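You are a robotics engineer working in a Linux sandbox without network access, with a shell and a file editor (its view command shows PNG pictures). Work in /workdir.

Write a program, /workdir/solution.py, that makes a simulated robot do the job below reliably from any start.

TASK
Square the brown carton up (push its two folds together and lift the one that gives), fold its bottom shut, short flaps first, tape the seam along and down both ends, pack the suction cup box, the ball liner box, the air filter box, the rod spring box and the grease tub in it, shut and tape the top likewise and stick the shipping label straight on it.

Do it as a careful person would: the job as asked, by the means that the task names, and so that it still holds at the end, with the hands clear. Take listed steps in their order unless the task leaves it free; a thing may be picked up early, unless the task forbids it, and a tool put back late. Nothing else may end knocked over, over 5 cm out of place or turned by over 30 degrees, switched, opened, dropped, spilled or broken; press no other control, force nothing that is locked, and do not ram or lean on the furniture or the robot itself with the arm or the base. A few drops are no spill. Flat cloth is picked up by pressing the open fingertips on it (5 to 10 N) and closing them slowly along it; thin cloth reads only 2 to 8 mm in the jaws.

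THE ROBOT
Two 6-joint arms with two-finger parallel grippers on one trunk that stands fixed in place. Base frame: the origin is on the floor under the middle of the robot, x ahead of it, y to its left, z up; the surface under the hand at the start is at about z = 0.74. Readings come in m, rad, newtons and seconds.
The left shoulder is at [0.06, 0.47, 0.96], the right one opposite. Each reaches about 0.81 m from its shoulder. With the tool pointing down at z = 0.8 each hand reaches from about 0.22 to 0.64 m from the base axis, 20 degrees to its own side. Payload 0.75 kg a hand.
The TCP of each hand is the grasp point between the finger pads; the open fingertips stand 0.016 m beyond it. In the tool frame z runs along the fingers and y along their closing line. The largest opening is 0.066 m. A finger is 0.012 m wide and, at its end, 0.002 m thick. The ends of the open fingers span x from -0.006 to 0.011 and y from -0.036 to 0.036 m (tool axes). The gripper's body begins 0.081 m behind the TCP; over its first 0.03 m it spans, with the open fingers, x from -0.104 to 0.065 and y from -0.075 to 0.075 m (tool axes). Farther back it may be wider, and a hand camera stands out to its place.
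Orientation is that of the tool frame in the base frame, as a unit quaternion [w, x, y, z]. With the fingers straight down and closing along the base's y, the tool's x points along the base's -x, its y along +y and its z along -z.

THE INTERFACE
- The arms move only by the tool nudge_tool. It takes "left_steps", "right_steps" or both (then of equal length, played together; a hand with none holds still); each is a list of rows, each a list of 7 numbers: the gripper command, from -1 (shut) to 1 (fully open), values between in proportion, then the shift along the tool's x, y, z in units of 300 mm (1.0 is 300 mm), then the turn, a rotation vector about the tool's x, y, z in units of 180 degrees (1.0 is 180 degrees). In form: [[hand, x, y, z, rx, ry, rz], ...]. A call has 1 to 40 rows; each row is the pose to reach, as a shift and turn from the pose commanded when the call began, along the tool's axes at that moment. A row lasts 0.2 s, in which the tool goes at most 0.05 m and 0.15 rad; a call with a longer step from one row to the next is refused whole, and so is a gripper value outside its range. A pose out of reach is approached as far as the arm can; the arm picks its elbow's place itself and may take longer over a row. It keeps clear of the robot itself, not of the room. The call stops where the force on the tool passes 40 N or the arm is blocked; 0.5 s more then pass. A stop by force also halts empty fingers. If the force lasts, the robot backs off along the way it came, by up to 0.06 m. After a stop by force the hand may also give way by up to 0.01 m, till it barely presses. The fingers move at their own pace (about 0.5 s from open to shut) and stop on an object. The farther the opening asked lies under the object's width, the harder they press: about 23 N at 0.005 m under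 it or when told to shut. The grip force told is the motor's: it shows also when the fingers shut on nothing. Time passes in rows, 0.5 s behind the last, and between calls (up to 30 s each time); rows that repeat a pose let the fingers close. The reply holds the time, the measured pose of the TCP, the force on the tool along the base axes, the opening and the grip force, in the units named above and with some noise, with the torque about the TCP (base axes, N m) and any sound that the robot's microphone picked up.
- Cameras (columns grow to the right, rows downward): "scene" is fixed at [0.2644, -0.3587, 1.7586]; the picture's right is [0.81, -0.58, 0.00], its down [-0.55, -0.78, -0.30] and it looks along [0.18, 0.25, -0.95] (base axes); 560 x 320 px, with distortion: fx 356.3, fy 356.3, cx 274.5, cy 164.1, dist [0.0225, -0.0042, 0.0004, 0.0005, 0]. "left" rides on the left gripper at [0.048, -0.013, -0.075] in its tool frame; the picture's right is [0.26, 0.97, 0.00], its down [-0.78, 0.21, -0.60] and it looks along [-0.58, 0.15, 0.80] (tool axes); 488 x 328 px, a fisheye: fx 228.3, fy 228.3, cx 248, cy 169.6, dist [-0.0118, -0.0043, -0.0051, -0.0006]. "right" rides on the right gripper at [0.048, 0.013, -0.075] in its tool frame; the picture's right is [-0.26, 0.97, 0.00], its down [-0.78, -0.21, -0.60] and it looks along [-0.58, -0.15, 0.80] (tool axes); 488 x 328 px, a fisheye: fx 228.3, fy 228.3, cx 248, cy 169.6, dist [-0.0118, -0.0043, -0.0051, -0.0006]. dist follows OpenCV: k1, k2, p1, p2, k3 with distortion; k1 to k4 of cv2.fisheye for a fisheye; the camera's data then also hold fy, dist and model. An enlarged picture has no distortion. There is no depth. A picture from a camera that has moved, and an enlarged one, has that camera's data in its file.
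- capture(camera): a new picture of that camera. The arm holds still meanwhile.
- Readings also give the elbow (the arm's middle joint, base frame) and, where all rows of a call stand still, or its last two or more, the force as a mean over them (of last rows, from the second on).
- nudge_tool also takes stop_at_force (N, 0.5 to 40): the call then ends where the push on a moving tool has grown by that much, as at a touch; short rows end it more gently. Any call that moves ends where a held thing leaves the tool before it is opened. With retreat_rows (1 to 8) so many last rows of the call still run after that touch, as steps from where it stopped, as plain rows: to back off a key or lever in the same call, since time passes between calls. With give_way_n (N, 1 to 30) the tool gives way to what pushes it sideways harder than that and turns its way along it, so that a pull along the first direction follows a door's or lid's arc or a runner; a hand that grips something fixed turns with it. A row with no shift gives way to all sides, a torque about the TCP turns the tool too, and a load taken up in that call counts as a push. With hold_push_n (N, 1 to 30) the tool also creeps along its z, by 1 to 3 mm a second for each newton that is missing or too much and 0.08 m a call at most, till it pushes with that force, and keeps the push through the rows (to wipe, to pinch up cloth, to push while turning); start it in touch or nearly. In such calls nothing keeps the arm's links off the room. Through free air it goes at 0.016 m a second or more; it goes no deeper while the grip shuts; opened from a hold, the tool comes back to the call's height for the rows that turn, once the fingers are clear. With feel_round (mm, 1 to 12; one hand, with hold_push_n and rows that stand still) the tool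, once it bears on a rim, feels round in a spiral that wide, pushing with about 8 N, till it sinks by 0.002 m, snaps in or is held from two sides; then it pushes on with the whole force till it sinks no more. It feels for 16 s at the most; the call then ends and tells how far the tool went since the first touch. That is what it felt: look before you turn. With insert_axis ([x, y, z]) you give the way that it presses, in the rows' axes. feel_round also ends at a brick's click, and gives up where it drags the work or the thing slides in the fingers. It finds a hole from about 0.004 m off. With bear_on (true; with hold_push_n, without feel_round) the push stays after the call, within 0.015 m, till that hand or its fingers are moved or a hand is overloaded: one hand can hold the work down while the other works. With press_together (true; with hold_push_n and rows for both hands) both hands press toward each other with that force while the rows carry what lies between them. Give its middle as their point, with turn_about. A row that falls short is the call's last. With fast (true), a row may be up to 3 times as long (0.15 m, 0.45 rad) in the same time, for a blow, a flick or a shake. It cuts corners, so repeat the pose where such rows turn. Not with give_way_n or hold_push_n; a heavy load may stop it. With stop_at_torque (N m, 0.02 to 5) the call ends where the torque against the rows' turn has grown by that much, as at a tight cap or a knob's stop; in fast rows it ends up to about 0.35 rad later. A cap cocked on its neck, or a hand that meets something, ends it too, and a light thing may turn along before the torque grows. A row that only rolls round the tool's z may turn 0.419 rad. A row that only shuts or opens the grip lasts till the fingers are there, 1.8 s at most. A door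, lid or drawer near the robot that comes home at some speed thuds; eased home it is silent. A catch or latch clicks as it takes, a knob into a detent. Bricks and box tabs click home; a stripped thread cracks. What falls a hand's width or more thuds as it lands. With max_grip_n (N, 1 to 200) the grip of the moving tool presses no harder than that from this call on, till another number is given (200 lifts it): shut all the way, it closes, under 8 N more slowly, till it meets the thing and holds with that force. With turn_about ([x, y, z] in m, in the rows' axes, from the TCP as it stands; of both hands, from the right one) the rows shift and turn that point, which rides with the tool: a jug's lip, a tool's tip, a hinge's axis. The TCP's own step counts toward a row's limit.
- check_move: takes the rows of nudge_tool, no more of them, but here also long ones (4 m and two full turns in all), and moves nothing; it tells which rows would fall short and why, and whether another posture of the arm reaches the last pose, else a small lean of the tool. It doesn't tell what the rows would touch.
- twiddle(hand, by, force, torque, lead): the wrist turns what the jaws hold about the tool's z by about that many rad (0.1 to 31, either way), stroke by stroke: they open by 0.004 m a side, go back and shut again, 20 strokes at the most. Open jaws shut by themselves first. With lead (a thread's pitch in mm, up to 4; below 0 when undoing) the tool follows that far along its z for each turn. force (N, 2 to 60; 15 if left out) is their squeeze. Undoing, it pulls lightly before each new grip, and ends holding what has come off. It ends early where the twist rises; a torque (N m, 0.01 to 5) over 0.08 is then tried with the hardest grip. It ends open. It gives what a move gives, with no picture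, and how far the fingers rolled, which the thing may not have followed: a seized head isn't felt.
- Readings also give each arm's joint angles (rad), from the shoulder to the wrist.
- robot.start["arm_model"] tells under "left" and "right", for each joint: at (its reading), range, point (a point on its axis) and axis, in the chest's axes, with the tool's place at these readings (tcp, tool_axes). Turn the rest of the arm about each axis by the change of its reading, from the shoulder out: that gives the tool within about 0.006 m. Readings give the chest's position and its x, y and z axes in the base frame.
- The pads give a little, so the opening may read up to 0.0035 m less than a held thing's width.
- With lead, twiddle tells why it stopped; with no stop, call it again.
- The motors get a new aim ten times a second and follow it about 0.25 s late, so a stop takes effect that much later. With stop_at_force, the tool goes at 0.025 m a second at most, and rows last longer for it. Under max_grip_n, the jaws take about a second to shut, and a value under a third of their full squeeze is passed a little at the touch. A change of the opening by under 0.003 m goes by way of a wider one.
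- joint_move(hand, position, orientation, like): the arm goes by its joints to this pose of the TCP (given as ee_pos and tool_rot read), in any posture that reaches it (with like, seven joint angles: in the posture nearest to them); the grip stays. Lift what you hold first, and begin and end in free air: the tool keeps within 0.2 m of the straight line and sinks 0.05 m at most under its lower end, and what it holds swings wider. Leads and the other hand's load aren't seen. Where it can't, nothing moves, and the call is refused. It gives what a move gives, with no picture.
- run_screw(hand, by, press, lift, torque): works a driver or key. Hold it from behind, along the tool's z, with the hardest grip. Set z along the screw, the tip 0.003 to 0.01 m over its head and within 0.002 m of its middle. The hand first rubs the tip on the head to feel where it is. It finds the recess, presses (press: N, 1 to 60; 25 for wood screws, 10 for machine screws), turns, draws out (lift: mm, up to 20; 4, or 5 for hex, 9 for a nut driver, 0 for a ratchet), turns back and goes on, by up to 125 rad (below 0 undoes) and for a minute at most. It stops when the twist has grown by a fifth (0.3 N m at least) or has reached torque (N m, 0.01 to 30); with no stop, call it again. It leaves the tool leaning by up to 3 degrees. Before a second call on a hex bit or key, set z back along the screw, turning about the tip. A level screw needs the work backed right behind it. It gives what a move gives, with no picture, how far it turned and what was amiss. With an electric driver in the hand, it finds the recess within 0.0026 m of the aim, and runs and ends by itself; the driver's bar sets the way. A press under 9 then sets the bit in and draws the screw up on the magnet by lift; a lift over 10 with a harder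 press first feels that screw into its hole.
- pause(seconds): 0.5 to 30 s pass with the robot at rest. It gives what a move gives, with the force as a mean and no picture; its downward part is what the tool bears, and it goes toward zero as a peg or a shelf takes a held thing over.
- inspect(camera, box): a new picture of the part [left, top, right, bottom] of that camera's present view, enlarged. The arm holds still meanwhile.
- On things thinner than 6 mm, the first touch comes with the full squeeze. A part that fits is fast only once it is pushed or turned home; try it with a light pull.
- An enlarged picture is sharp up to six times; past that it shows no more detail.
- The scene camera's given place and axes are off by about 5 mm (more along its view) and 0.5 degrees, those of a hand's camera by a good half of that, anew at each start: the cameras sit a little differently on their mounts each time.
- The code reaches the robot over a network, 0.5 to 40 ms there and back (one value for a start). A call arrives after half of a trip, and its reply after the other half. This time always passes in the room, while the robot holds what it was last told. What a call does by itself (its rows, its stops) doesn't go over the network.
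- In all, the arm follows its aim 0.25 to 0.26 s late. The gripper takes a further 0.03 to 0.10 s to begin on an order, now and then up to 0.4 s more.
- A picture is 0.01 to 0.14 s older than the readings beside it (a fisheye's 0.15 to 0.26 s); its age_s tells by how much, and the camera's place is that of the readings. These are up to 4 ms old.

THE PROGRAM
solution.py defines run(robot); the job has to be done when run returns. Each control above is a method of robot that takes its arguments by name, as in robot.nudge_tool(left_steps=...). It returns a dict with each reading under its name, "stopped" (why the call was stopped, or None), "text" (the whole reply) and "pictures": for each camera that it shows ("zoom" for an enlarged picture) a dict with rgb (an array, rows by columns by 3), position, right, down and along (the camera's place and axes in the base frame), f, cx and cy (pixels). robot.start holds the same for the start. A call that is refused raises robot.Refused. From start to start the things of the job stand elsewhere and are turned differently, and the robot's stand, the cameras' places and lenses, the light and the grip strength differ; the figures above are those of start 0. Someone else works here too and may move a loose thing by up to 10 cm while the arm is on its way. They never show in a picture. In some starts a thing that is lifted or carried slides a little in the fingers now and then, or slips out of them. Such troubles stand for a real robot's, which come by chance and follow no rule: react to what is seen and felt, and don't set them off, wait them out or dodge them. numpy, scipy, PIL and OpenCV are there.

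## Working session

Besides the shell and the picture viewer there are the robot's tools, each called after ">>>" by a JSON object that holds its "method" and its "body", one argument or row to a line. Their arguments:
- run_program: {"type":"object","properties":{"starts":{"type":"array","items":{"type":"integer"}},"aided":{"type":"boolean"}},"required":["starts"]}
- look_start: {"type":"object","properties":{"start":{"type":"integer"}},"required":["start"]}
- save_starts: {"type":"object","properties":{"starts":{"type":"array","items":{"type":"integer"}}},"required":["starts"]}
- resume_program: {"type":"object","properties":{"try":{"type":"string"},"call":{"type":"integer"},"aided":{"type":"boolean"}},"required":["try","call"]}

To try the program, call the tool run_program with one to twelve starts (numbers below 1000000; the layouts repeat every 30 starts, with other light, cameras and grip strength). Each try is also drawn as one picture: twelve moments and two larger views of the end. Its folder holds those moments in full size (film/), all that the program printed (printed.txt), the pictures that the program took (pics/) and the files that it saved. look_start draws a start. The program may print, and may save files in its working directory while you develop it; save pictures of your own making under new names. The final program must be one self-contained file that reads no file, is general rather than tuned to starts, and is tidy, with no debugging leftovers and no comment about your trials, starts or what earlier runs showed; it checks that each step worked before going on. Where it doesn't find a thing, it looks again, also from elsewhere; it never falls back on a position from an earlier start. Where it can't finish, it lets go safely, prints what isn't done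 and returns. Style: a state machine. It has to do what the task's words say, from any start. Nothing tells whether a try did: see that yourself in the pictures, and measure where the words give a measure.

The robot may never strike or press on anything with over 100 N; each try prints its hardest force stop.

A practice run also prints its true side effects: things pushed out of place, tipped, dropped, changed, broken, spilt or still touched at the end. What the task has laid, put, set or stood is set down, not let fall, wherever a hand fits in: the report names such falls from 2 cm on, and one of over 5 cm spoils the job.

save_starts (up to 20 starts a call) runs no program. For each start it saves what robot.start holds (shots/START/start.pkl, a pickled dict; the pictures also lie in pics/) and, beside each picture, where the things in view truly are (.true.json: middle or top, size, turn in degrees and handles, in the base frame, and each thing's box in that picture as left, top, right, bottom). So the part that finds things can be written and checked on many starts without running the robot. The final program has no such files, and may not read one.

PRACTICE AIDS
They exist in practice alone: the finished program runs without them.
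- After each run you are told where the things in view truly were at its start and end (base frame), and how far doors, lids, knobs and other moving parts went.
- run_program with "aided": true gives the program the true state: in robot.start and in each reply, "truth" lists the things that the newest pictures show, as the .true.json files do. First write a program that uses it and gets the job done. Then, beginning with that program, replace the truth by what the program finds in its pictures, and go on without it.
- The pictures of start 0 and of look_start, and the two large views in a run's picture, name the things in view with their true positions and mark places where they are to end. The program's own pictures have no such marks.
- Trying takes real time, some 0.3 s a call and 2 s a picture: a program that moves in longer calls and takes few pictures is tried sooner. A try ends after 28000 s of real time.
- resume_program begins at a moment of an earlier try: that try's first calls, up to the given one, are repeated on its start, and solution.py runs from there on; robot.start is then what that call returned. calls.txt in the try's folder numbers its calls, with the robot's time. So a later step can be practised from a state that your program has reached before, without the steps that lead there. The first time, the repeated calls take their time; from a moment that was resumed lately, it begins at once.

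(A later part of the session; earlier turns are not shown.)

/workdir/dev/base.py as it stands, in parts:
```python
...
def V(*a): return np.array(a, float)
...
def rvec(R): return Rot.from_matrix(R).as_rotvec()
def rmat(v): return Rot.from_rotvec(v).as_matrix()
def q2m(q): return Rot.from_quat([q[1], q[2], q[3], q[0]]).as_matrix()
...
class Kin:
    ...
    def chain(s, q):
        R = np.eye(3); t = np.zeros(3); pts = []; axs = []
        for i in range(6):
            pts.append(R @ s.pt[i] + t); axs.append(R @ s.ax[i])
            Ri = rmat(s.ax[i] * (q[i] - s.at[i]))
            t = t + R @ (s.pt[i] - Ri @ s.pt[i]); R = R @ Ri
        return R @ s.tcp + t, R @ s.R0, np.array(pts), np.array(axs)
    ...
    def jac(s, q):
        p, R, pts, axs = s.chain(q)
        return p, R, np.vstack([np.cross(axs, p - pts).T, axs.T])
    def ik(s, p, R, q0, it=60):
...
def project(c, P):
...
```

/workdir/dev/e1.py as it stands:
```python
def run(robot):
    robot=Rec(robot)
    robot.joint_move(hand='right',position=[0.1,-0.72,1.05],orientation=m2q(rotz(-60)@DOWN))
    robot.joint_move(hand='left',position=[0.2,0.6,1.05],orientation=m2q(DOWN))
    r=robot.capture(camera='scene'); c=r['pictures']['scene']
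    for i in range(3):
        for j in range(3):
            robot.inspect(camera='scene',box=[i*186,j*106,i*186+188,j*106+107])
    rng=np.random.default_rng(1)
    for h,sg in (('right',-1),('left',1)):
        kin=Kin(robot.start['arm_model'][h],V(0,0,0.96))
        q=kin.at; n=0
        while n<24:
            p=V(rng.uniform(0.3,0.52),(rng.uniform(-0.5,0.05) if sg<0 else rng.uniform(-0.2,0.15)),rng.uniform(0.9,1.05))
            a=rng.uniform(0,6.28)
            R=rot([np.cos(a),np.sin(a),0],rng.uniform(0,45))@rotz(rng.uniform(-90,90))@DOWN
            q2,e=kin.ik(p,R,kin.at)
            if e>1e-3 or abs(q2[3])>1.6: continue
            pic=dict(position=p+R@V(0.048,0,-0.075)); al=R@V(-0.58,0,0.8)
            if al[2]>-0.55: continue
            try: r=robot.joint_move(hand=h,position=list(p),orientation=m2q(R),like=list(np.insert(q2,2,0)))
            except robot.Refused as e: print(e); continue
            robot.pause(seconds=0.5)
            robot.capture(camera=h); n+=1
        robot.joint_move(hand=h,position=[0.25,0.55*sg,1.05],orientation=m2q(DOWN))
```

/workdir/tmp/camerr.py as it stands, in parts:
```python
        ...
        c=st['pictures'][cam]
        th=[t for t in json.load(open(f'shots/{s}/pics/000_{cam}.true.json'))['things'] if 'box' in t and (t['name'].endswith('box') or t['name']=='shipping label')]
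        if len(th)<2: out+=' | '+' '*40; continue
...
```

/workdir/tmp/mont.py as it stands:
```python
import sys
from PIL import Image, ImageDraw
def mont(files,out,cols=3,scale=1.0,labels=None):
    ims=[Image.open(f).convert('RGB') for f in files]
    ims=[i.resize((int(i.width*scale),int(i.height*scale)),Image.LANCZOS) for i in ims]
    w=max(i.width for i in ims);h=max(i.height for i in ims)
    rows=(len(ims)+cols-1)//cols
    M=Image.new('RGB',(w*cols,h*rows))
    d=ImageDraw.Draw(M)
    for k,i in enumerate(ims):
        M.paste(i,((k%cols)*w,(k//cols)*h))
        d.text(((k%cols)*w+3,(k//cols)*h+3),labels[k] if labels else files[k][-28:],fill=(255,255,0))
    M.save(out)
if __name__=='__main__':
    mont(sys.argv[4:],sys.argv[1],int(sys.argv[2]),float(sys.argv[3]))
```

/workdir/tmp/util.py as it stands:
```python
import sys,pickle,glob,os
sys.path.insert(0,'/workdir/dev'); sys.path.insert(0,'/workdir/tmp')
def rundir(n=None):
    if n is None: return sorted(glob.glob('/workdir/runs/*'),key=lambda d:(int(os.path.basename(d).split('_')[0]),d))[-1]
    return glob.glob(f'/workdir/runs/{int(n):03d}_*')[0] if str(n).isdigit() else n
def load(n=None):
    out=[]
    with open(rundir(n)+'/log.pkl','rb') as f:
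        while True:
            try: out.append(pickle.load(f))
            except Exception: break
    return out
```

View /workdir/tmp/a.png

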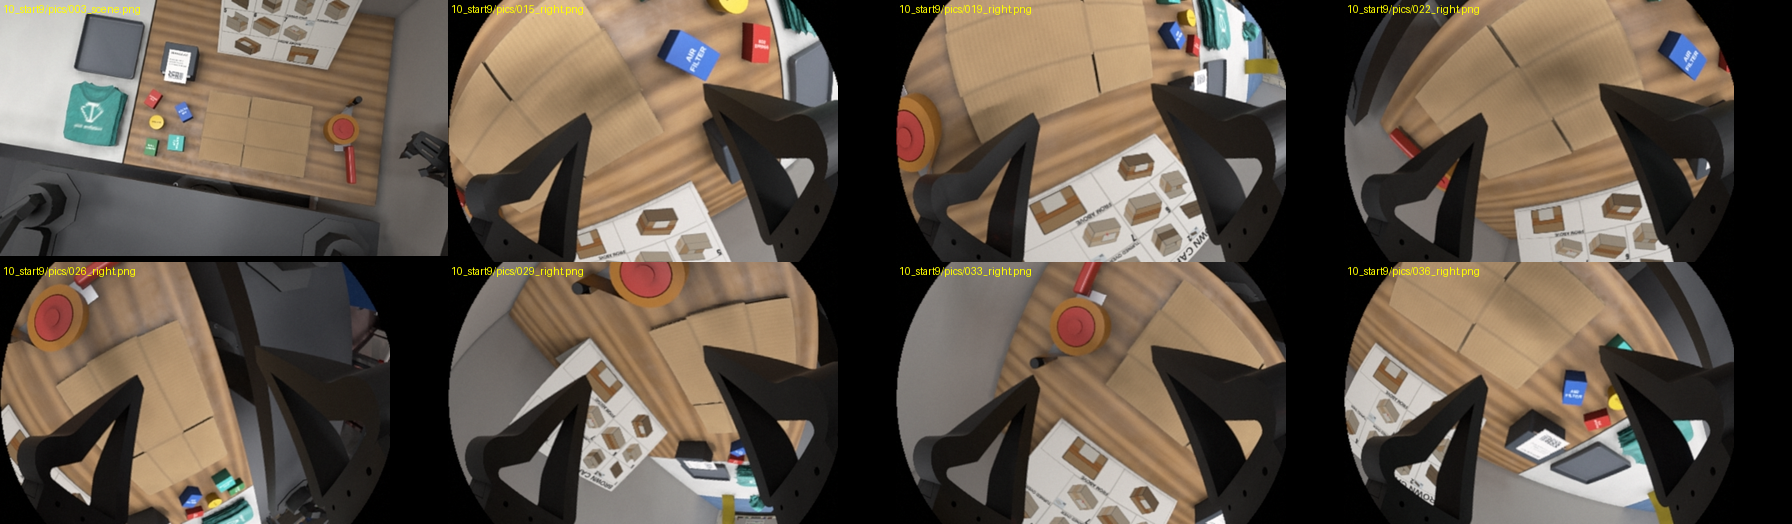

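```bash
cd /workdir; cat > tmp/ba1.py <<'E'
from util import *
from base import *
from scipy.optimize import least_squares
RES=0.001
X0,X1,Y0,Y1=0.15,0.95,-0.68,0.55
def ortho(c,z=0.745,res=RES):
    xs=np.arange(X1,X0,-res); ys=np.arange(Y1,Y0,-res)
    P=np.stack([*np.meshgrid(xs,ys,indexing='ij'),np.full((len(xs),len(ys)),z)],-1)
    uv=project(c,P).astype(np.float32)
    ok=((P-c['position'])@c['along']>0.01)
    H,W=c['rgb'].shape[:2]
    m=np.zeros((H,W),np.uint8); m[2:-2,2:-2]=255
    if c.get('model')=='fisheye':
        yy,xx=np.mgrid[:H,:W]
        m[np.hypot(xx-c['cx'],yy-c['cy'])>232]=0
        m[cv2.dilate(FM[c['hand']],np.ones((7,7)))>0]=0
        d=P-c['position']; ok&=(-d[...,2]/np.linalg.norm(d,axis=-1)>0.35)
    im=cv2.remap(c['rgb'],uv[...,0],uv[...,1],cv2.INTER_CUBIC)
    mk=cv2.remap(m,uv[...,0],uv[...,1],cv2.INTER_NEAREST)*ok
    return im,mk.astype(np.uint8),uv
def get(d):
    L=load(d); pics=[]; last=L[0][2]
    for n,k,r in L:
        if 'left_ee_pos' in r: last=r
        if n=='inspect': c=r['pictures']['zoom']; c['hand']='scene'; pics.append(c)
        if n=='capture' and k['camera']!='scene':
            h=k['camera']; c=r['pictures'][h]; c['hand']=h; c['q']=V(*last[h+'_joint angles'])[Kin.IDX]
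            c['p']=V(*last[h+'_ee_pos']); c['R']=q2m(last[h+'_tool_rot']); c['F']=last[h+'_force']; pics.append(c)
    return L,pics
if __name__=='__main__':
    d=sys.argv[1]
    L,pics=get('/workdir/runs/'+d)
    FM={}
    for h in('left','right'):
        g=np.percentile(np.array([c['rgb'].max(2) for c in pics if c['hand']==h]),80,axis=0)
        FM[h]=((g<110)*255).astype(np.uint8)
    cv2.imwrite('/workdir/tmp/fm.png',np.hstack([FM['left'],FM['right']]))
    sift=cv2.SIFT_create(contrastThreshold=0.015)
    for i,c in enumerate(pics):
        im,mk,uv=ortho(c)
        g=cv2.cvtColor(im,cv2.COLOR_RGB2GRAY)
        kp=sift.detect(g,cv2.erode(mk,np.ones((9,9))))
        seen=set(); k2=[]
        for k in kp:
            if k.pt in seen or k.size<3.0: continue
            seen.add(k.pt); k.angle=0; k2.append(k)
        kp,de=sift.compute(g,k2) if k2 else ([],None)
        xy=np.array([k.pt for k in kp]).reshape(-1,2)
        c['xy']=xy; c['de']=de
        P=np.c_[X1-xy[:,1]*RES,Y1-xy[:,0]*RES,np.full(len(xy),0.745)]
        c['uv']=project(c,P)
        print(c['hand'][0],len(kp),end='; ')
        if i in(9,12): cv2.imwrite(f'/workdir/tmp/o{i}.png',cv2.drawKeypoints(im[...,::-1].copy(),kp,None))
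    pickle.dump((L[0][2],pics),open(f'/workdir/tmp/feat_{d}.pkl','wb'))
E
cd tmp; time python3 ba1.py 010_start9; python3 ba1.py 010_start1 >/dev/null; python3 mont.py a.png 2 0.65 o9.png o12.png fm.png
```

```text
s 31; s 104; s 1; s 161; s 192; s 32; s 53; s 78; s 41; r 275; r 379; r 295; r 274; r 240; r 339; r 350; r 465; r 226; r 227; r 310; r 138; r 266; r 309; r 138; r 238; r 319; r 188; r 202; r 118; r 252; r 218; r 367; r 190; l 280; l 217; l 264; l 308; l 341; l 300; l 197; l 265; l 233; l 308; l 373; l 327; l 285; l 322; l 304; l 253; l 283; l 257; l 263; l 300; l 304; l 332; l 292; l 300; 
real	0m16.129s
user	0m14.400s
sys	0m3.545s
```

View /workdir/tmp/a.png

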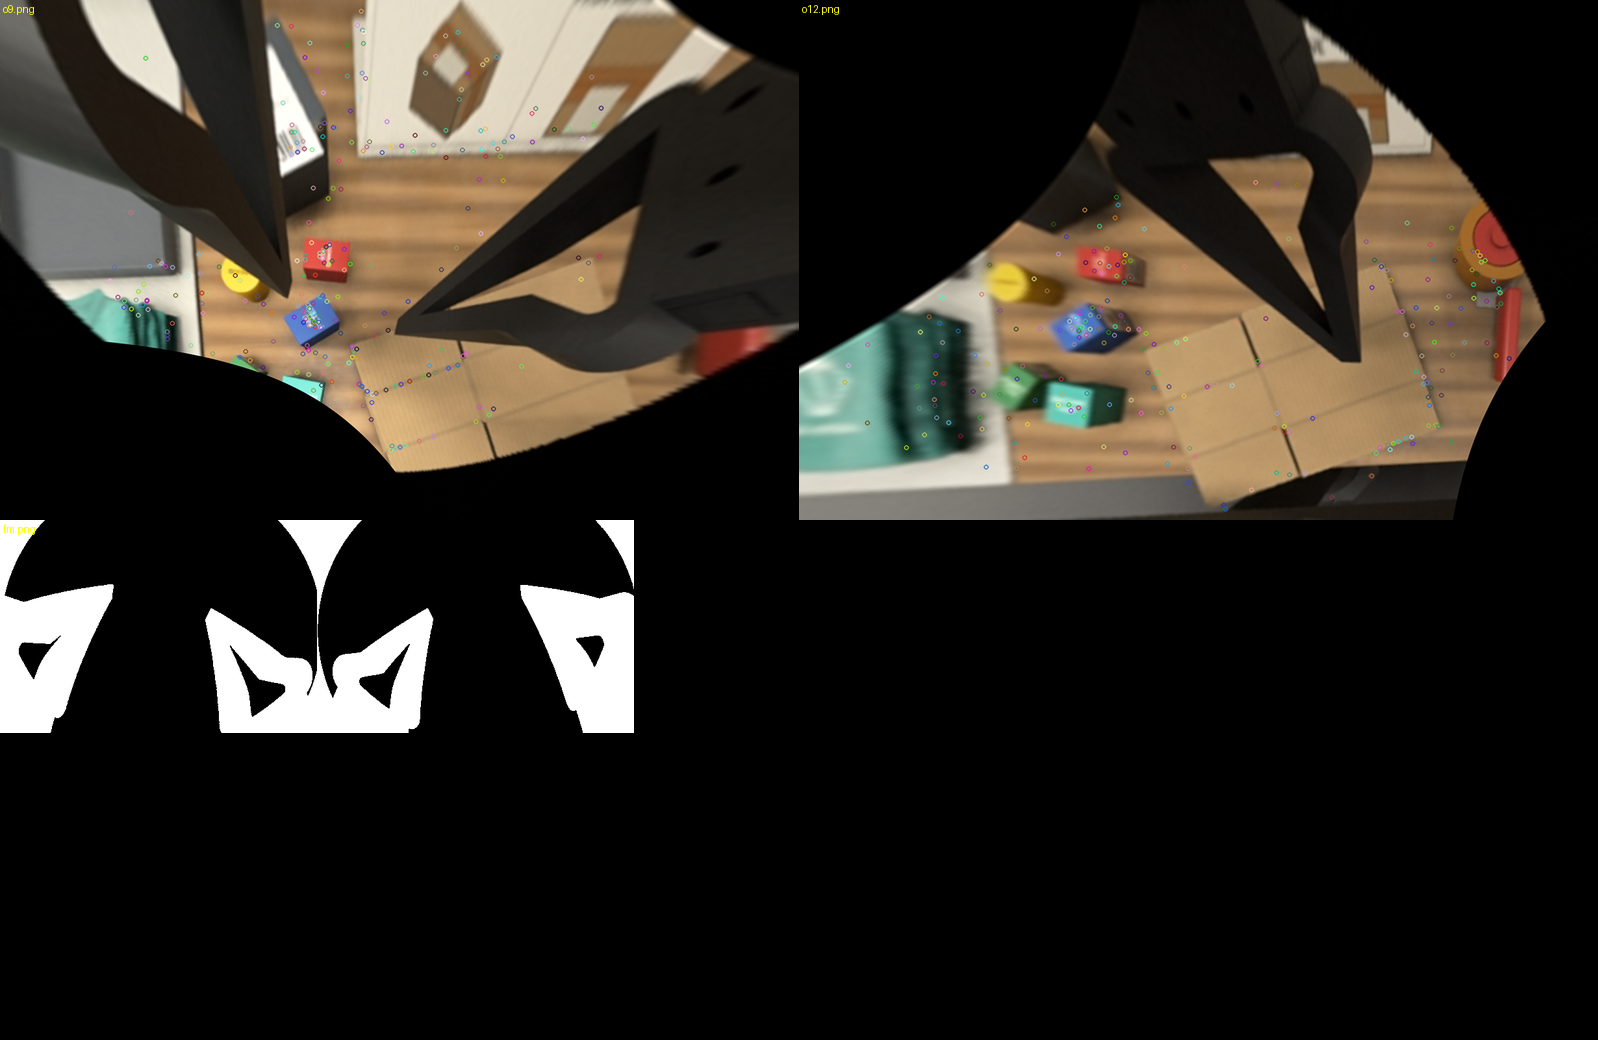

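```bash
cd /workdir; cat > tmp/dense.py <<'E'
from util import *
from base import *
from scipy.optimize import least_squares
RES=0.002
X0,X1,Y0,Y1=0.15,0.80,-0.68,0.32
xs=np.arange(X1,X0,-RES); ys=np.arange(Y1,Y0,-RES)
GX,GY=np.meshgrid(xs,ys,indexing='ij')
def adj(c,x):
    R=rmat(x[:3]); d=dict(c); d['position']=c['position']+x[3:6]
    for k in('right','down','along'): d[k]=R@c[k]
    return d
def rect(cen,size,yaw,m=0):
    a=math.radians(yaw); dx,dy=GX-cen[0],GY-cen[1]
    return (abs(dx*np.cos(a)+dy*np.sin(a))<size[0]/2+m)&(abs(-dx*np.sin(a)+dy*np.cos(a))<size[1]/2+m)
def heights(L):
    th={}
    for n,k,r in L:
        for t in r.get('truth',[]): th[t['name']]=t
    H=np.full(GX.shape,0.74); bad=np.zeros(GX.shape,bool)
    c=th['brown carton']; a=math.radians(c['yaw']); cen=V(*c['centre'])+0.08*V(np.cos(a),np.sin(a),0)
    H[rect(cen,[0.39,0.264],c['yaw'],0.004)]=0.7505
    for n,t in th.items():
        if n.endswith('box'): H[rect(t['centre'],t['size'],t['yaw'],0.003)]=t['foot_top_z'][1]
        if n=='grease tub': H[np.hypot(GX-t['centre'][0],GY-t['centre'][1])<0.028]=0.778
        if n=='label feeder': H[rect(t['centre'],t['size'],t['yaw'],0.002)]=0.8145
        if n=='shipping label': H[rect(t['centre'],t['size'],t['yaw'],0.002)]=0.8145
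        if n=='red tape gun':
            m=rect(t['centre'],t['size'],t['yaw'],0.01); H[m]=0.798; bad|=m
    sh=th['folded teal t-shirt']['centre']; ox,oy=round((sh[0]-0.386)/0.05)*0.05,round((sh[1]-0.36)/0.05)*0.05
    bad|=(GX<0.235+ox)|(GY>0.225+oy)|(GY<-0.64+oy)|((GX>0.62+ox)&(GY<0.02+oy))
    return H,bad,th
def visible(H,pos):
    ok=np.ones(H.shape,bool)
    for dz in np.arange(0.012,0.08,0.005):
        s=dz/(pos[2]-H)
        i=((X1-(GX+(pos[0]-GX)*s))/RES).round().astype(int).clip(0,H.shape[0]-1); j=((Y1-(GY+(pos[1]-GY)*s))/RES).round().astype(int).clip(0,H.shape[1]-1)
        ok&=H[i,j]<H+dz
    return ok
def sample(c,P,mask):
    uv=project(c,P).astype(np.float32)
    im=cv2.remap(c['f32'],uv[...,0],uv[...,1],cv2.INTER_LINEAR)
    mk=cv2.remap(mask,uv[...,0],uv[...,1],cv2.INTER_NEAREST)>0
    return im,mk&((P-c['position'])@c['along']>0.01)
def norm(im,m,s):
    w=m.astype(np.float32)[...,None]
    def bl(a,s): return cv2.GaussianBlur(a*w,(0,0),s)/(cv2.GaussianBlur(w,(0,0),s)[...,None]+1e-4)
    d=bl(im,s)-bl(im,3*s)
    return d/np.sqrt(bl((d*d).mean(2,keepdims=True).repeat(3,2),4*s)+0.015**2)
def align(c,P,H,ref,refm,mask,x0=None):
    x=np.zeros(6) if x0 is None else x0.copy()
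    vis=visible(H,c['position'])
    d=P-c['position']; vis&=-d[...,2]/np.linalg.norm(d,axis=-1)>0.4
    for s in (10,10,10,6,6,6,3,3,3,1.5,1.5,1.5,1.5):
        cc=adj(c,x); im,m=sample(cc,P,mask); m&=refm&vis
        a,b=norm(im,m,s),norm(ref,m,s)
        g=(a+b)/2; gx=-np.gradient(g,axis=0)/RES; gy=-np.gradient(g,axis=1)/RES
        mm=cv2.erode(m.astype(np.uint8),np.ones((3,3)))>0
        st=max(1,int(s/1.5)); sub=np.zeros_like(mm); sub[::st,::st]=True; mm&=sub
        d=(P-cc['position'])[mm]
        # displacement of the sampled ground point
        J=[]
        for k in range(6):
            e=np.eye(3)[k%3]; mv=np.cross(e,d) if k<3 else np.broadcast_to(e,d.shape)
            mv=mv-d*(mv[:,2]/d[:,2])[:,None]
            J.append((gx[mm]*mv[:,:1]+gy[mm]*mv[:,1:2]).ravel())
        J=np.array(J).T; r=(a-b)[mm].ravel()
        w=1/(1+(cv2.GaussianBlur(((a-b)**2).mean(2),(0,0),2*s)[mm].repeat(3))/0.3)**2
        A=J.T@(J*w[:,None])*0.1; pr=np.diag([1/0.1**2]*3+[1/0.015**2]*3)
        dx=np.linalg.solve(A+pr,J.T@(w*r)*0.1-pr@x)
        x=np.r_[rvec(rmat(dx[:3])@rmat(x[:3])),x[3:]+dx[3:]]
    return x,np.corrcoef(a[mm].ravel(),b[mm].ravel())[0,1],np.linalg.inv(A+pr),a,b,m
if __name__=='__main__':
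    d=sys.argv[1]
    L=load('/workdir/runs/'+d); st,pics=pickle.load(open(f'feat_{d}.pkl','rb'))
    H,bad,th=heights(L); P=np.stack([GX,GY,H],-1)
    for c in pics: c['f32']=np.log(c['rgb'].astype(np.float32)+15)
    ref=np.zeros(P.shape,np.float32); refm=np.zeros(H.shape,bool)
    for c in pics[:9]:
        c['f32']=cv2.GaussianBlur(c['f32'],(0,0),1.0)
        m=np.zeros(c['rgb'].shape[:2],np.uint8); m[1:-1,1:-1]=1
        im,m=sample(c,P,m)
        o=m&refm
        if o.sum()>50: im+=np.median(ref[o]-im[o],axis=0)
        ref[m]=im[m]; refm|=m
    refm&=~bad&visible(H,pics[0]['position'])
    FM={}
    for h in('left','right'):
        g=np.percentile(np.array([c['rgb'].max(2) for c in pics if c['hand']==h]),80,axis=0)
        FM[h]=(cv2.dilate((g<110).astype(np.uint8),np.ones((7,7)))==0).astype(np.uint8)
    prev={}
    for i,c in enumerate(pics[9:]):
        h=c['hand']
        x,cc,C,a,b,m=align(c,P,H,ref,refm,FM[h])
        c['x'],c['cc'],c['C']=x,cc,C
        print(i,h[0],np.round(np.degrees(c['R'].T@x[:3]),1),np.round(1000*x[3:]),round(cc,2),np.round(c['q'],1),np.round(np.degrees(np.sqrt(np.diag(C)[:3])).max(),2))
        if i==1: cv2.imwrite('a.png',np.hstack([(k*m[...,None]*50+128).clip(0,255)[...,::-1] for k in (a,b)]+[np.exp(ref)[...,::-1]*refm[...,None]]))
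    pickle.dump((st,[{k:v for k,v in c.items() if k not in('rgb','f32','de')} for c in pics]),open(f'al_{d}.pkl','wb'))
E
cd tmp; time python3 dense.py 010_start9
```

```text
0 r [ 0.9  0.2 -0.7] [ 2. -7. -2.] 0.78 [0.9 0.8 0.8 0.1 1.3 1.2] 0.1
1 r [-0.8  1.6 -0.4] [  9. -10.   3.] 0.83 [ 0.2  0.4  1.5  0.6  1.4 -0.1] 0.14
2 r [ 1.   0.3 -0.7] [ 2. -9. -2.] 0.71 [ 0.9  0.7  1.  -0.   1.6  1.2] 0.13
3 r [-1.7 -0.1 -0.9] [  4. -13.   5.] 0.79 [ 0.4  0.1  1.7  0.1  1.8 -1.2] 0.12
4 r [-2.2 -1.5 -0.2] [  9. -23.  -4.] 0.78 [ 0.1 -0.2  2.2  0.1  0.8 -1.3] 0.22
5 r [-1.6  0.7 -1. ] [  9. -18.   1.] 0.87 [ 0.5  0.2  1.5 -0.4  1.6 -0.3] 0.22
6 r [-0.1  1.2 -0.6] [ 2. -6.  1.] 0.78 [ 1.   0.4  1.2 -0.1  1.4  0.1] 0.09
7 r [ 0.4  0.5 -0.7] [  1. -10.  -1.] 0.81 [0.8 0.2 1.5 0.1 1.4 0.9] 0.12
8 r [ 0.3  3.  -1.3] [ 17. -24.   2.] 0.89 [-0.1  0.4  1.2  0.1  1.8  0.5] 0.69
9 r [-0.4  2.7 -0.3] [ 12. -19.   4.] 0.84 [0.1 0.2 1.7 0.2 1.3 0.3] 0.21
10 r [-1.7  0.  -0.9] [  7. -12.  -2.] 0.75 [ 0.1  0.5  1.3  0.2  1.4 -0.7] 0.13
11 r [ 3.2 -0.5  1.1] [-4.  0. 14.] 0.86 [ 0.3  0.4  1.5 -0.4  1.7  0.4] 2.46
12 r [-0.6  1.9 -0.5] [  7. -15.   3.] 0.8 [ 0.3 -0.   2.  -0.   1.4  0.1] 0.23
13 r [-0.5  1.4 -0.9] [ 2. -2.  2.] 0.89 [ 0.8  0.7  0.7 -0.3  1.4 -0.5] 0.2
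14 r [ 1.7  0.3 -0.5] [ 7. -5. -2.] 0.67 [ 0.6  0.5  1.4 -0.1  1.4  1.8] 0.27
15 r [ 1.3 -0.7 -0.5] [ 6. -9. -2.] 0.69 [ 1.   0.5  1.4 -0.3  1.1  2.2] 0.13
16 r [-0.9  0.7 -0.6] [  5. -10.   0.] 0.85 [ 0.4  0.5  1.4  0.   1.3 -0.3] 0.1
17 r [-1.3  0.1 -0.2] [  2. -13.   0.] 0.73 [ 0.6 -0.1  2.2 -0.   0.8 -0.9] 0.09
18 r [ 1.5  0.6 -0. ] [ 7. -6. -4.] 0.83 [0.5 0.4 1.5 0.  1.3 1.1] 0.26
19 r [ 1.6  1.6 -0.6] [ 3. -3.  5.] 0.92 [ 0.5  0.3  1.4 -0.6  1.4  0.2] 1.61
20 r [ 0.7  0.4 -0.7] [ 2. -9. -1.] 0.61 [ 0.9  0.8  0.9 -0.1  1.8  1. ] 0.13
21 r [ 0.3  1.6 -0.4] [ 5. -9.  2.] 0.82 [ 0.5  0.2  1.8 -0.2  1.8  0.2] 0.44
22 r [-1.5 -0.1 -0.6] [  3. -14.   2.] 0.77 [ 0.4 -0.3  2.1 -0.1  1.4 -1. ] 0.06
23 r [ 1.   1.5 -0.2] [  6. -21.  -1.] 0.69 [ 0.8  0.1  2.  -0.2  1.   2.1] 0.29
24 l [ 2.3 -0.2 -0.4] [ 10.   4. -10.] 0.9 [ 0.9  1.1  0.2 -0.7  1.8 -0.8] 0.11
25 l [ 0.8  1.6 -0.6] [10. -2. -8.] 0.67 [ 1.1  1.2  0.  -0.   1.8  0.4] 0.11
26 l [ 2.5  0.6 -0.4] [ 7. -1. -8.] 0.73 [ 0.9  1.2  0.   0.   2.  -0.3] 0.12
27 l [ 2.4  0.8 -0.2] [ 8.  0. -6.] 0.8 [ 0.8  1.2  0.  -0.   2.1 -0.3] 0.1
28 l [-0.8  1.9 -0.5] [ 8.  4. -6.] 0.81 [0.9 1.1 0.  0.2 1.9 1.2] 0.09
29 l [1.3 2.1 0.2] [13.  5. -4.] 0.83 [ 1.1  1.2  0.  -0.4  2.2  0.3] 0.16
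30 l [ 1.7  1.  -0.5] [ 7. -6. -9.] 0.64 [ 1.1  1.2  0.  -0.1  1.9 -0.3] 0.13
31 l [-1.7  1.4 -0.3] [ 9.  6. -7.] 0.76 [ 1.1  1.2  0.  -0.1  1.9  1.6] 0.09
32 l [ 1.8  1.1 -0.5] [ 8. -5. -8.] 0.66 [ 1.1  1.2  0.  -0.   1.9 -0.2] 0.1
33 l [ 0.7  1.7 -0.1] [ 8.  3. -6.] 0.81 [ 1.   1.2  0.  -0.2  2.2  0.3] 0.11
34 l [-2.   1.5 -0.8] [ 5.  8. -5.] 0.85 [0.7 1.2 0.  0.3 1.8 1.9] 0.18
35 l [-0.8  1.5 -0.7] [ 6. -1. -6.] 0.81 [1.  1.2 0.  0.4 1.8 1.1] 0.1
36 l [-1.9  1.1  0.2] [ 4. 11. -3.] 0.9 [ 0.8  1.   0.  -0.   2.2  1.8] 0.21
37 l [ 1.2  1.6 -0. ] [ 8.  1. -6.] 0.81 [ 1.   1.1  0.  -0.1  2.2  0.1] 0.15
38 l [-2.  1. -0.] [ 3.  9. -3.] 0.88 [0.9 1.1 0.  0.4 2.2 2. ] 0.15
39 l [-2.3 -0.2 -0.9] [ 2.  6. -7.] 0.82 [0.9 1.2 0.  0.3 1.8 2.5] 0.13
40 l [ 1.3  1.5 -0.1] [10.  3. -7.] 0.81 [ 1.   1.2  0.  -0.6  2.1 -0. ] 0.18
41 l [-1.4  1.5 -0.5] [ 8.  4. -7.] 0.75 [1.  1.2 0.  0.1 1.8 1.5] 0.09
42 l [-1.2  1.7  0.5] [ 6. 12. -1.] 0.91 [ 0.9  1.1  0.  -0.4  2.2  1.4] 0.23
43 l [-2.2  0.6  0.2] [ 4. 11. -3.] 0.9 [ 1.   1.1  0.  -0.1  2.2  2. ] 0.21
44 l [-2.2  0.6  0.2] [ 4. 11. -3.] 0.91 [ 1.   1.1  0.  -0.1  2.2  2. ] 0.2
45 l [-1.5  1.3 -0.4] [ 3.  6. -5.] 0.9 [0.7 1.1 0.  0.6 2.  1.8] 0.09
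46 l [2.4 0.4 0.4] [11.  3. -9.] 0.83 [ 1.1  1.2  0.  -0.7  2.2 -0.7] 0.11
47 l [-1.3  2.   0.2] [ 3. 10. -3.] 0.85 [0.7 1.3 0.  0.3 2.2 1.6] 0.24[ WARN:0@4.295] global loadsave.cpp:1063 imwrite_ Unsupported depth image for selected encoder is fallbacked to CV_8U.

real	1m20.905s
user	1m29.146s
sys	0m1.169s
```

View /workdir/tmp/a.png

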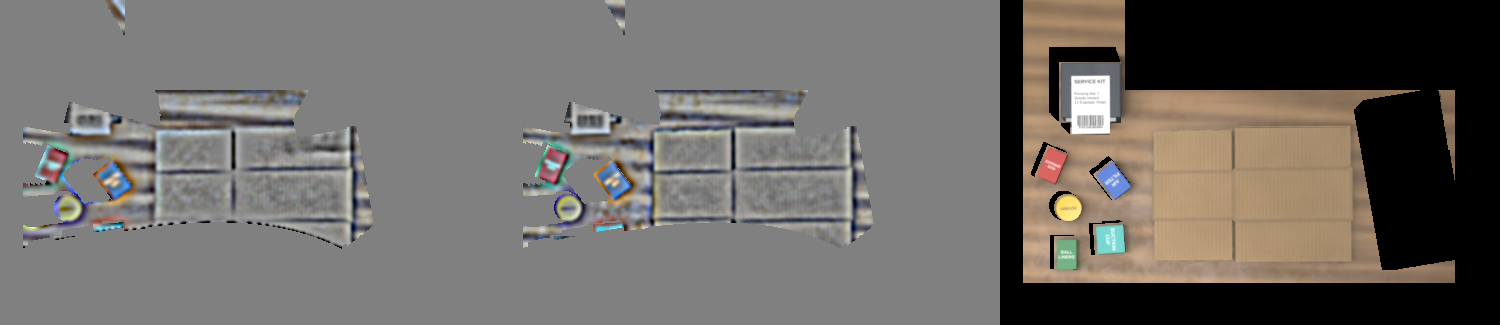

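```bash
cd /workdir/tmp; python3 dense.py 010_start1 > o1.txt 2>&1; cat > t.py <<'E'
from util import *
from base import *
L=load('/workdir/runs/010_start9')
n=0
for i,(nm,k,r) in enumerate(L):
    if nm=='joint_move' and k['hand']=='left' and n<6:
        n+=1; print(np.round(k['position'],3),np.round(k.get('like',[0]),2),r['left_ee_pos'],r['left_joint angles'],r['stopped'])
E
python3 t.py; head -c 300 ../runs/010_start9/printed.txt; sed -n '1,48p' o1.txt | awk 'NR%3==0'
```

```text
[0.2  0.6  1.05] [0] [0.2003, 0.6002, 1.0475] [-0.745, -0.548, 0.0, 2.119, -0.002, 1.587, -0.745] None
[0.51  0.079 1.001] [ 0.94  1.04  0.    0.23 -0.76  1.77 -0.75] [0.5079, 0.0785, 0.991] [0.944, 1.052, 0.0, 0.237, -0.747, 1.772, -0.75] None
[ 0.326 -0.074  0.914] [ 1.13  0.86  0.    0.72 -0.04  1.36  0.39] [0.3296, -0.0785, 0.9089] [1.129, 1.215, 0.0, 0.023, -0.049, 1.775, 0.367] None
[0.394 0.04  0.923] [ 0.9   0.73  0.    0.9   0.02  1.5  -0.41] [0.3994, 0.0221, 0.9016] [0.92, 1.227, 0.0, 0.021, 0.007, 2.019, -0.332] None
[0.442 0.131 0.952] [ 0.74  0.54  0.    1.15 -0.04  1.42 -0.31] [0.4582, 0.1032, 0.9332] [0.754, 1.178, 0.0, 0.021, -0.033, 2.136, -0.342] None
[ 0.361 -0.007  0.984] [0.94 0.56 0.   1.04 0.21 1.28 1.14] [0.3758, -0.0163, 0.9609] [0.935, 1.121, 0.0, 0.037, 0.188, 1.937, 1.182] None
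1 r [-1.4  1.8  2.4] [2. 4. 3.] 0.83 [ 0.2  0.4  1.5  0.6  1.4 -0.1] 0.16
4 r [-1.8 -0.7  2.8] [-6.  7. -6.] 0.88 [ 0.1 -0.2  2.2  0.1  0.8 -1.3] 0.17
7 r [0.4 1.5 2.5] [0. 5. 3.] 0.86 [0.8 0.2 1.5 0.1 1.4 0.9] 0.1
10 r [-2.4  0.5  2.3] [-1.  6.  0.] 0.79 [ 0.1  0.5  1.3  0.2  1.4 -0.7] 0.16
13 r [-1.7  1.5  2.7] [-6. 11.  1.] 0.88 [ 0.8  0.7  0.8 -0.3  1.4 -0.5] 0.26
16 r [-1.8  1.   2.5] [-2.  7.  1.] 0.81 [ 0.4  0.5  1.4  0.   1.3 -0.3] 0.2
19 r [-1.1  1.9  2.4] [3. 6. 1.] 0.93 [ 0.5  0.3  1.4 -0.6  1.4  0.2] 0.97
22 r [-2.2 -0.   2.5] [-5.  5.  1.] 0.82 [ 0.4 -0.3  2.1 -0.1  1.4 -1. ] 0.08
25 l [ 1.9 -1.  -1.6] [-5.  2. -2.] 0.82 [ 1.1  1.2  0.1 -0.   1.8  0.4] 0.07
28 l [ 1.8  0.9 -1.3] [-3.  7. -0.] 0.87 [0.9 1.1 0.1 0.2 1.9 1.2] 0.07
31 l [ 1.1  1.5 -1.5] [-4.  8.  0.] 0.85 [ 1.1  1.2  0.1 -0.1  1.8  1.6] 0.08
34 l [ 0.7  2.4 -1.3] [-5. 13.  1.] 0.8 [0.7 1.2 0.1 0.3 1.8 1.9] 0.26
37 l [ 1.7 -1.5 -1. ] [-6.  5. -4.] 0.88 [ 1.   1.1  0.1 -0.1  2.2  0.1] 0.11
40 l [ 1.9 -1.  -1. ] [-2.  7. -4.] 0.87 [ 1.   1.2  0.1 -0.6  2.1 -0.1] 0.16
43 l [ 0.1  1.9 -0.8] [-6. 11.  1.] 0.9 [ 1.   1.1  0.1 -0.2  2.2  2. ] 0.3
46 l [ 1.1 -1.8 -1. ] [-4.  7. -7.] 0.83 [ 1.1  1.2  0.1 -0.6  2.2 -0.5] 0.13
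```

```bash
cd /workdir/tmp; cat > fit.py <<'E'
from util import *
from base import *
from scipy.optimize import least_squares
def grav(kin,q):
    p,R,pts,axs=kin.chain(q)
    ms=[(0.8,pts[1]+0.7*(pts[2]-pts[1]),1),(0.33,pts[2]+0.55*(pts[3]-pts[2]),2),(0.4,pts[3]+0.5*(pts[4]-pts[3]),3),(0.1,pts[5]*0.5+pts[4]*0.5,4),(0.55,p-R@V(0.008,0,0.115),5)]
    tau=np.zeros(6)
    for m,c,l in ms:
        for j in range(l+1): tau[j]+=np.cross(c-pts[j],V(0,0,-9.81*m))@axs[j]
    return tau
for d in ('010_start9','010_start1'):
    st,pics=pickle.load(open(f'al_{d}.pkl','rb'))
    kin={h:Kin(st['arm_model'][h],V(0,0,0.96)) for h in('left','right')}
    P=[c for c in pics[9:] if c['cc']>0.6]
    for c in P:
        c['tau']=grav(kin[c['hand']],c['q']); c['J']=kin[c['hand']].chain(c['q'])
        C=c['C']*4+np.diag([0.0015**2]*3+[0.0007**2]*3); c['W']=np.linalg.cholesky(np.linalg.inv(C)).T
    e=np.array([np.r_[c['J'][0]-c['p']] for c in P]); print('fk-read',np.abs(e).max(0))
    for mode in ('off','off+comp','off+comp+play'):
        def pred(x,c):
            o=x[6:30] if c['hand']=='left' else x[30:54]
            dq=o[:6].copy()
            if 'comp' in mode: dq+=o[12:18]*c['tau']
            if 'play' in mode: dq+=o[18:24]*np.tanh(c['tau']/0.05)
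            _,_,pts,axs=c['J']
            w=dq@axs+c['R']@o[6:9]+x[:3]
            t=(np.cross(axs,c['position']-pts)*dq[:,None]).sum(0)+c['R']@o[9:12]+x[3:6]+np.cross(x[:3],c['position']-V(0.4,-0.1,0.74))
            return np.r_[w,t]
        sig=np.r_[[0.01]*3,[0.012]*3,np.tile(np.r_[[0.04]*6,[0.005]*3,[0.003]*3,[0.005,0.005,0.01,0.05,0.05,0.05],[0.02]*6],2)]
        def res(x): return np.r_[np.concatenate([c['W']@(pred(x,c)-c['x']) for c in P]),x/sig]
        o=least_squares(res,np.zeros(54),loss='soft_l1'); x=o.x
        print(d,mode,'cost',round(o.cost,1),'scene',np.round(np.degrees(x[:3]),2),np.round(x[3:6]*1000,1))
        for h,oo in(('left',x[6:30]),('right',x[30:54])):
            E=np.array([pred(x,c)-c['x'] for c in P if c['hand']==h and np.degrees(np.sqrt(np.diag(c['C'])[:3])).max()<0.25])
            print('  ',h[0],'off',np.round(np.degrees(oo[:6]),1),'mount',np.round(np.degrees(oo[6:9]),1),np.round(oo[9:12]*1e3),'comp',np.round(np.degrees(oo[12:18]),1) if 'comp' in mode else '','play',np.round(np.degrees(oo[18:]),1) if 'play' in mode else '','rms',np.round(np.degrees(E[:,:3].std(0)),2),np.round(E[:,3:].std(0)*1000,1))
print(np.round(np.array([c['tau'] for c in P[:6]]),2))
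E
python3 fit.py
```

```text
fk-read [0.0008 0.0006 0.0008]
010_start9 off cost 204.2 scene [-0.01 -0.19  0.21] [ 2.6 -5.7  1.9]
   l off [-1.  -0.8  1.5  2.   1.3 -0.1] mount [ 0.  -0.4 -0. ] [-5.  3. 10.] comp  play  rms [0.25 0.28 0.13] [1.5 1.4 1.9]
   r off [-0.5  0.4 -0.5  0.5  1.3 -1. ] mount [-0.2 -0.3 -0. ] [ 1. -1.  2.] comp  play  rms [0.47 0.54 0.15] [3.8 5.5 2.1]
010_start9 off+comp cost 191.6 scene [-0.11 -0.03  0.21] [ 1.7 -6.7 -2. ]
   l off [-1.1 -4.6  0.9  1.9  1.2 -0.2] mount [-0.  -0.4 -0. ] [-5.  2. 10.] comp [ 0.   0.4  0.4 -0.3 -0.3 -2.2] play  rms [0.25 0.24 0.14] [1.5 1.3 1.4]
   r off [-0.5  0.6  0.9  0.4  1.4 -1. ] mount [-0.2 -0.4 -0. ] [ 1. -1. -1.] comp [ 0.  -0.  -0.5 -1.2 -0.3 -3.3] play  rms [0.49 0.5  0.15] [3.5 5.4 2.2]
010_start9 off+comp+play cost 186.0 scene [-0.14 -0.01  0.26] [ 2.  -6.6 -2.2]
   l off [-1.  -4.6  1.2  1.8  1.1 -0.2] mount [-0.  -0.4  0. ] [-5.  2. 10.] comp [-0.   0.4  0.3 -0.7 -2.7 -0.2] play [-0.  -0.6  0.3  0.1  0.2 -0.4] rms [0.27 0.23 0.14] [1.4 1.3 1.4]
   r off [-0.5  0.4  0.7  0.4  1.3 -0.9] mount [-0.2 -0.4 -0. ] [ 1. -1. -1.] comp [-0.  -0.  -0.5 -2.3 -1.1 -0.2] play [-0.   0.1  0.2  0.2  0.1 -0.5] rms [0.53 0.53 0.16] [3.5 5.4 2.2]
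fk-read [0.0006 0.0006 0.0007]
010_start1 off cost 61.0 scene [0.21 0.3  0.89] [-6.1  9.1 -2.6]
   l off [-0.2 -0.3 -0.3  1.8 -0.9  1. ] mount [-0.1 -0.3 -0. ] [-4.  2.  4.] comp  play  rms [0.09 0.21 0.1 ] [1.1 0.8 0.9]
   r off [-0.7  0.  -0.5  0.4  2.1  2.6] mount [-0.2 -0.3  0. ] [-2.  1. -1.] comp  play  rms [0.24 0.18 0.09] [0.8 1.4 1.1]
010_start1 off+comp cost 58.1 scene [0.17 0.34 0.87] [-6.   8.8 -4.4]
   l off [-0.2 -1.7 -0.3  1.7 -0.9  1. ] mount [-0.1 -0.3 -0. ] [-3.  2.  4.] comp [ 0.   0.1  0.1  0.1 -0.3 -0.7] play  rms [0.09 0.21 0.11] [1.1 0.8 0.9]
   r off [-0.7 -0.   0.   0.4  2.1  2.6] mount [-0.3 -0.3  0. ] [-2.  1. -3.] comp [-0.   0.  -0.2 -0.4 -0.2 -2.4] play  rms [0.22 0.17 0.09] [0.8 1.3 1.1]
010_start1 off+comp+play cost 57.2 scene [0.18 0.35 0.89] [-5.9  8.9 -4.2]
   l off [-0.1 -1.4 -0.2  1.7 -0.9  1. ] mount [-0.1 -0.4 -0. ] [-3.  2.  4.] comp [ 0.   0.1  0.1  0.1 -0.5 -0.1] play [ 0.  -0.3 -0.1  0.   0.  -0.1] rms [0.1  0.21 0.11] [1.1 0.8 0.9]
   r off [-0.7 -0.1  0.   0.4  2.1  2.6] mount [-0.3 -0.3  0. ] [-2.  1. -3.] comp [-0.   0.  -0.2 -0.7 -0.4 -0.1] play [ 0.  -0.   0.   0.   0.  -0.2] rms [0.22 0.17 0.09] [0.7 1.3 1.1]
[[ 0.    8.33  3.37  0.    0.12  0.01]
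 [ 0.    6.33  3.15 -0.27 -0.02  0.02]
 [ 0.    7.63  3.19  0.06 -0.05 -0.01]
 [ 0.    4.75  2.99 -0.06 -0.18  0.02]
 [ 0.    3.    3.3  -0.06  0.23 -0.02]
 [ 0.    5.38  3.17  0.17 -0.06 -0.01]]
```

```bash
cd /workdir/tmp; cat > sag.py <<'E'
from util import *
from base import *
import re
src=open('fit.py').read(); exec(src[src.index('def grav'):src.index("for d in")])
for d in ('010_start9','010_start1'):
    L=load('/workdir/runs/'+d); st=L[0][2]
    kin={h:Kin(st['arm_model'][h],V(0,0,0.96)) for h in('left','right')}
    D=[];prev=st
    for i,(n,k,r) in enumerate(L):
        if n=='joint_move' and 'like' in k and k['hand']=='right':
            h=k['hand']; r2=L[i+1][2]; q=V(*r2[h+'_joint angles'])[Kin.IDX]; q0=V(*prev[h+'_joint angles'])[Kin.IDX]
            qc,e=kin[h].ik(V(*k['position']),q2m(k['orientation']),q)
            qm,e=kin[h].ik(V(*r2[h+'_ee_pos']),q2m(r2[h+'_tool_rot']),q)
            q1=V(*r[h+'_joint angles'])[Kin.IDX]
            J=kin[h].jac(q)[2]
            D.append((qm-qc,grav(kin[h],q),np.sign(qc-q0),q1-q, J.T@np.r_[r2[h+'_mean force'],r2[h+'_torque']]))
        if 'left_ee_pos' in r: prev=r
    E,T,S,A,F=[np.array(a) for a in zip(*D)]
    for j in range(6):
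        X=np.c_[T[:,j],S[:,j],np.ones(len(E))]; b=np.linalg.lstsq(X,E[:,j],rcond=None)[0]
        b2=np.linalg.lstsq(X,F[:,j],rcond=None)[0]
        print(d,j,'1/k,fric,const (mrad)',np.round(b*1000,2),'res',round((E[:,j]-X@b).std()*1000,2),'std',round(E[:,j].std()*1000,2),'settle',round(np.abs(A[:,j]).max()*1000,1),'| torque',np.round(b2,2),round((F[:,j]-X@b2).std(),2))
E
python3 sag.py
```

```text
010_start9 0 1/k,fric,const (mrad) [ 0.   -3.26  0.94] res 3.08 std 4.45 settle 4.0 | torque [ 0.   -0.06  0.02] 0.29
010_start9 1 1/k,fric,const (mrad) [  3.23 -11.52  -2.59] res 2.99 std 10.22 settle 7.0 | torque [ 0.11  0.06 -0.32] 0.31
010_start9 2 1/k,fric,const (mrad) [-0.15 -6.5   9.25] res 4.39 std 7.82 settle 5.0 | torque [-0.84 -1.51  2.41] 0.86
010_start9 3 1/k,fric,const (mrad) [14.14 -1.59 -0.48] res 2.94 std 4.07 settle 9.0 | torque [-0.03 -0.    0.01] 0.1
010_start9 4 1/k,fric,const (mrad) [14.65 -1.32 -0.59] res 3.08 std 4.13 settle 11.0 | torque [ 2.52  0.28 -0.13] 1.19
010_start9 5 1/k,fric,const (mrad) [95.5  -3.65  0.63] res 3.72 std 5.33 settle 9.0 | torque [ 0.96 -0.06 -0.01] 0.03
010_start1 0 1/k,fric,const (mrad) [ 0.   -2.65  1.1 ] res 2.84 std 3.85 settle 2.0 | torque [ 0.   -0.1   0.03] 0.31
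010_start1 1 1/k,fric,const (mrad) [  3.26 -12.75  -2.33] res 2.36 std 11.13 settle 4.0 | torque [ 0.14  0.06 -0.46] 0.27
010_start1 2 1/k,fric,const (mrad) [ 5.96 -7.31 -9.88] res 3.81 std 8.64 settle 7.0 | torque [ 0.09 -1.53 -0.34] 0.88
010_start1 3 1/k,fric,const (mrad) [19.34 -1.15 -0.2 ] res 2.37 std 3.83 settle 7.0 | torque [-0.07 -0.01  0.04] 0.1
010_start1 4 1/k,fric,const (mrad) [ 6.07 -1.33 -0.61] res 3.14 std 3.65 settle 3.0 | torque [ 3.81  0.32 -0.  ] 1.26
010_start1 5 1/k,fric,const (mrad) [32.9  -5.42 -0.26] res 2.79 std 6.09 settle 4.0 | torque [ 0.45 -0.06 -0.  ] 0.02
```

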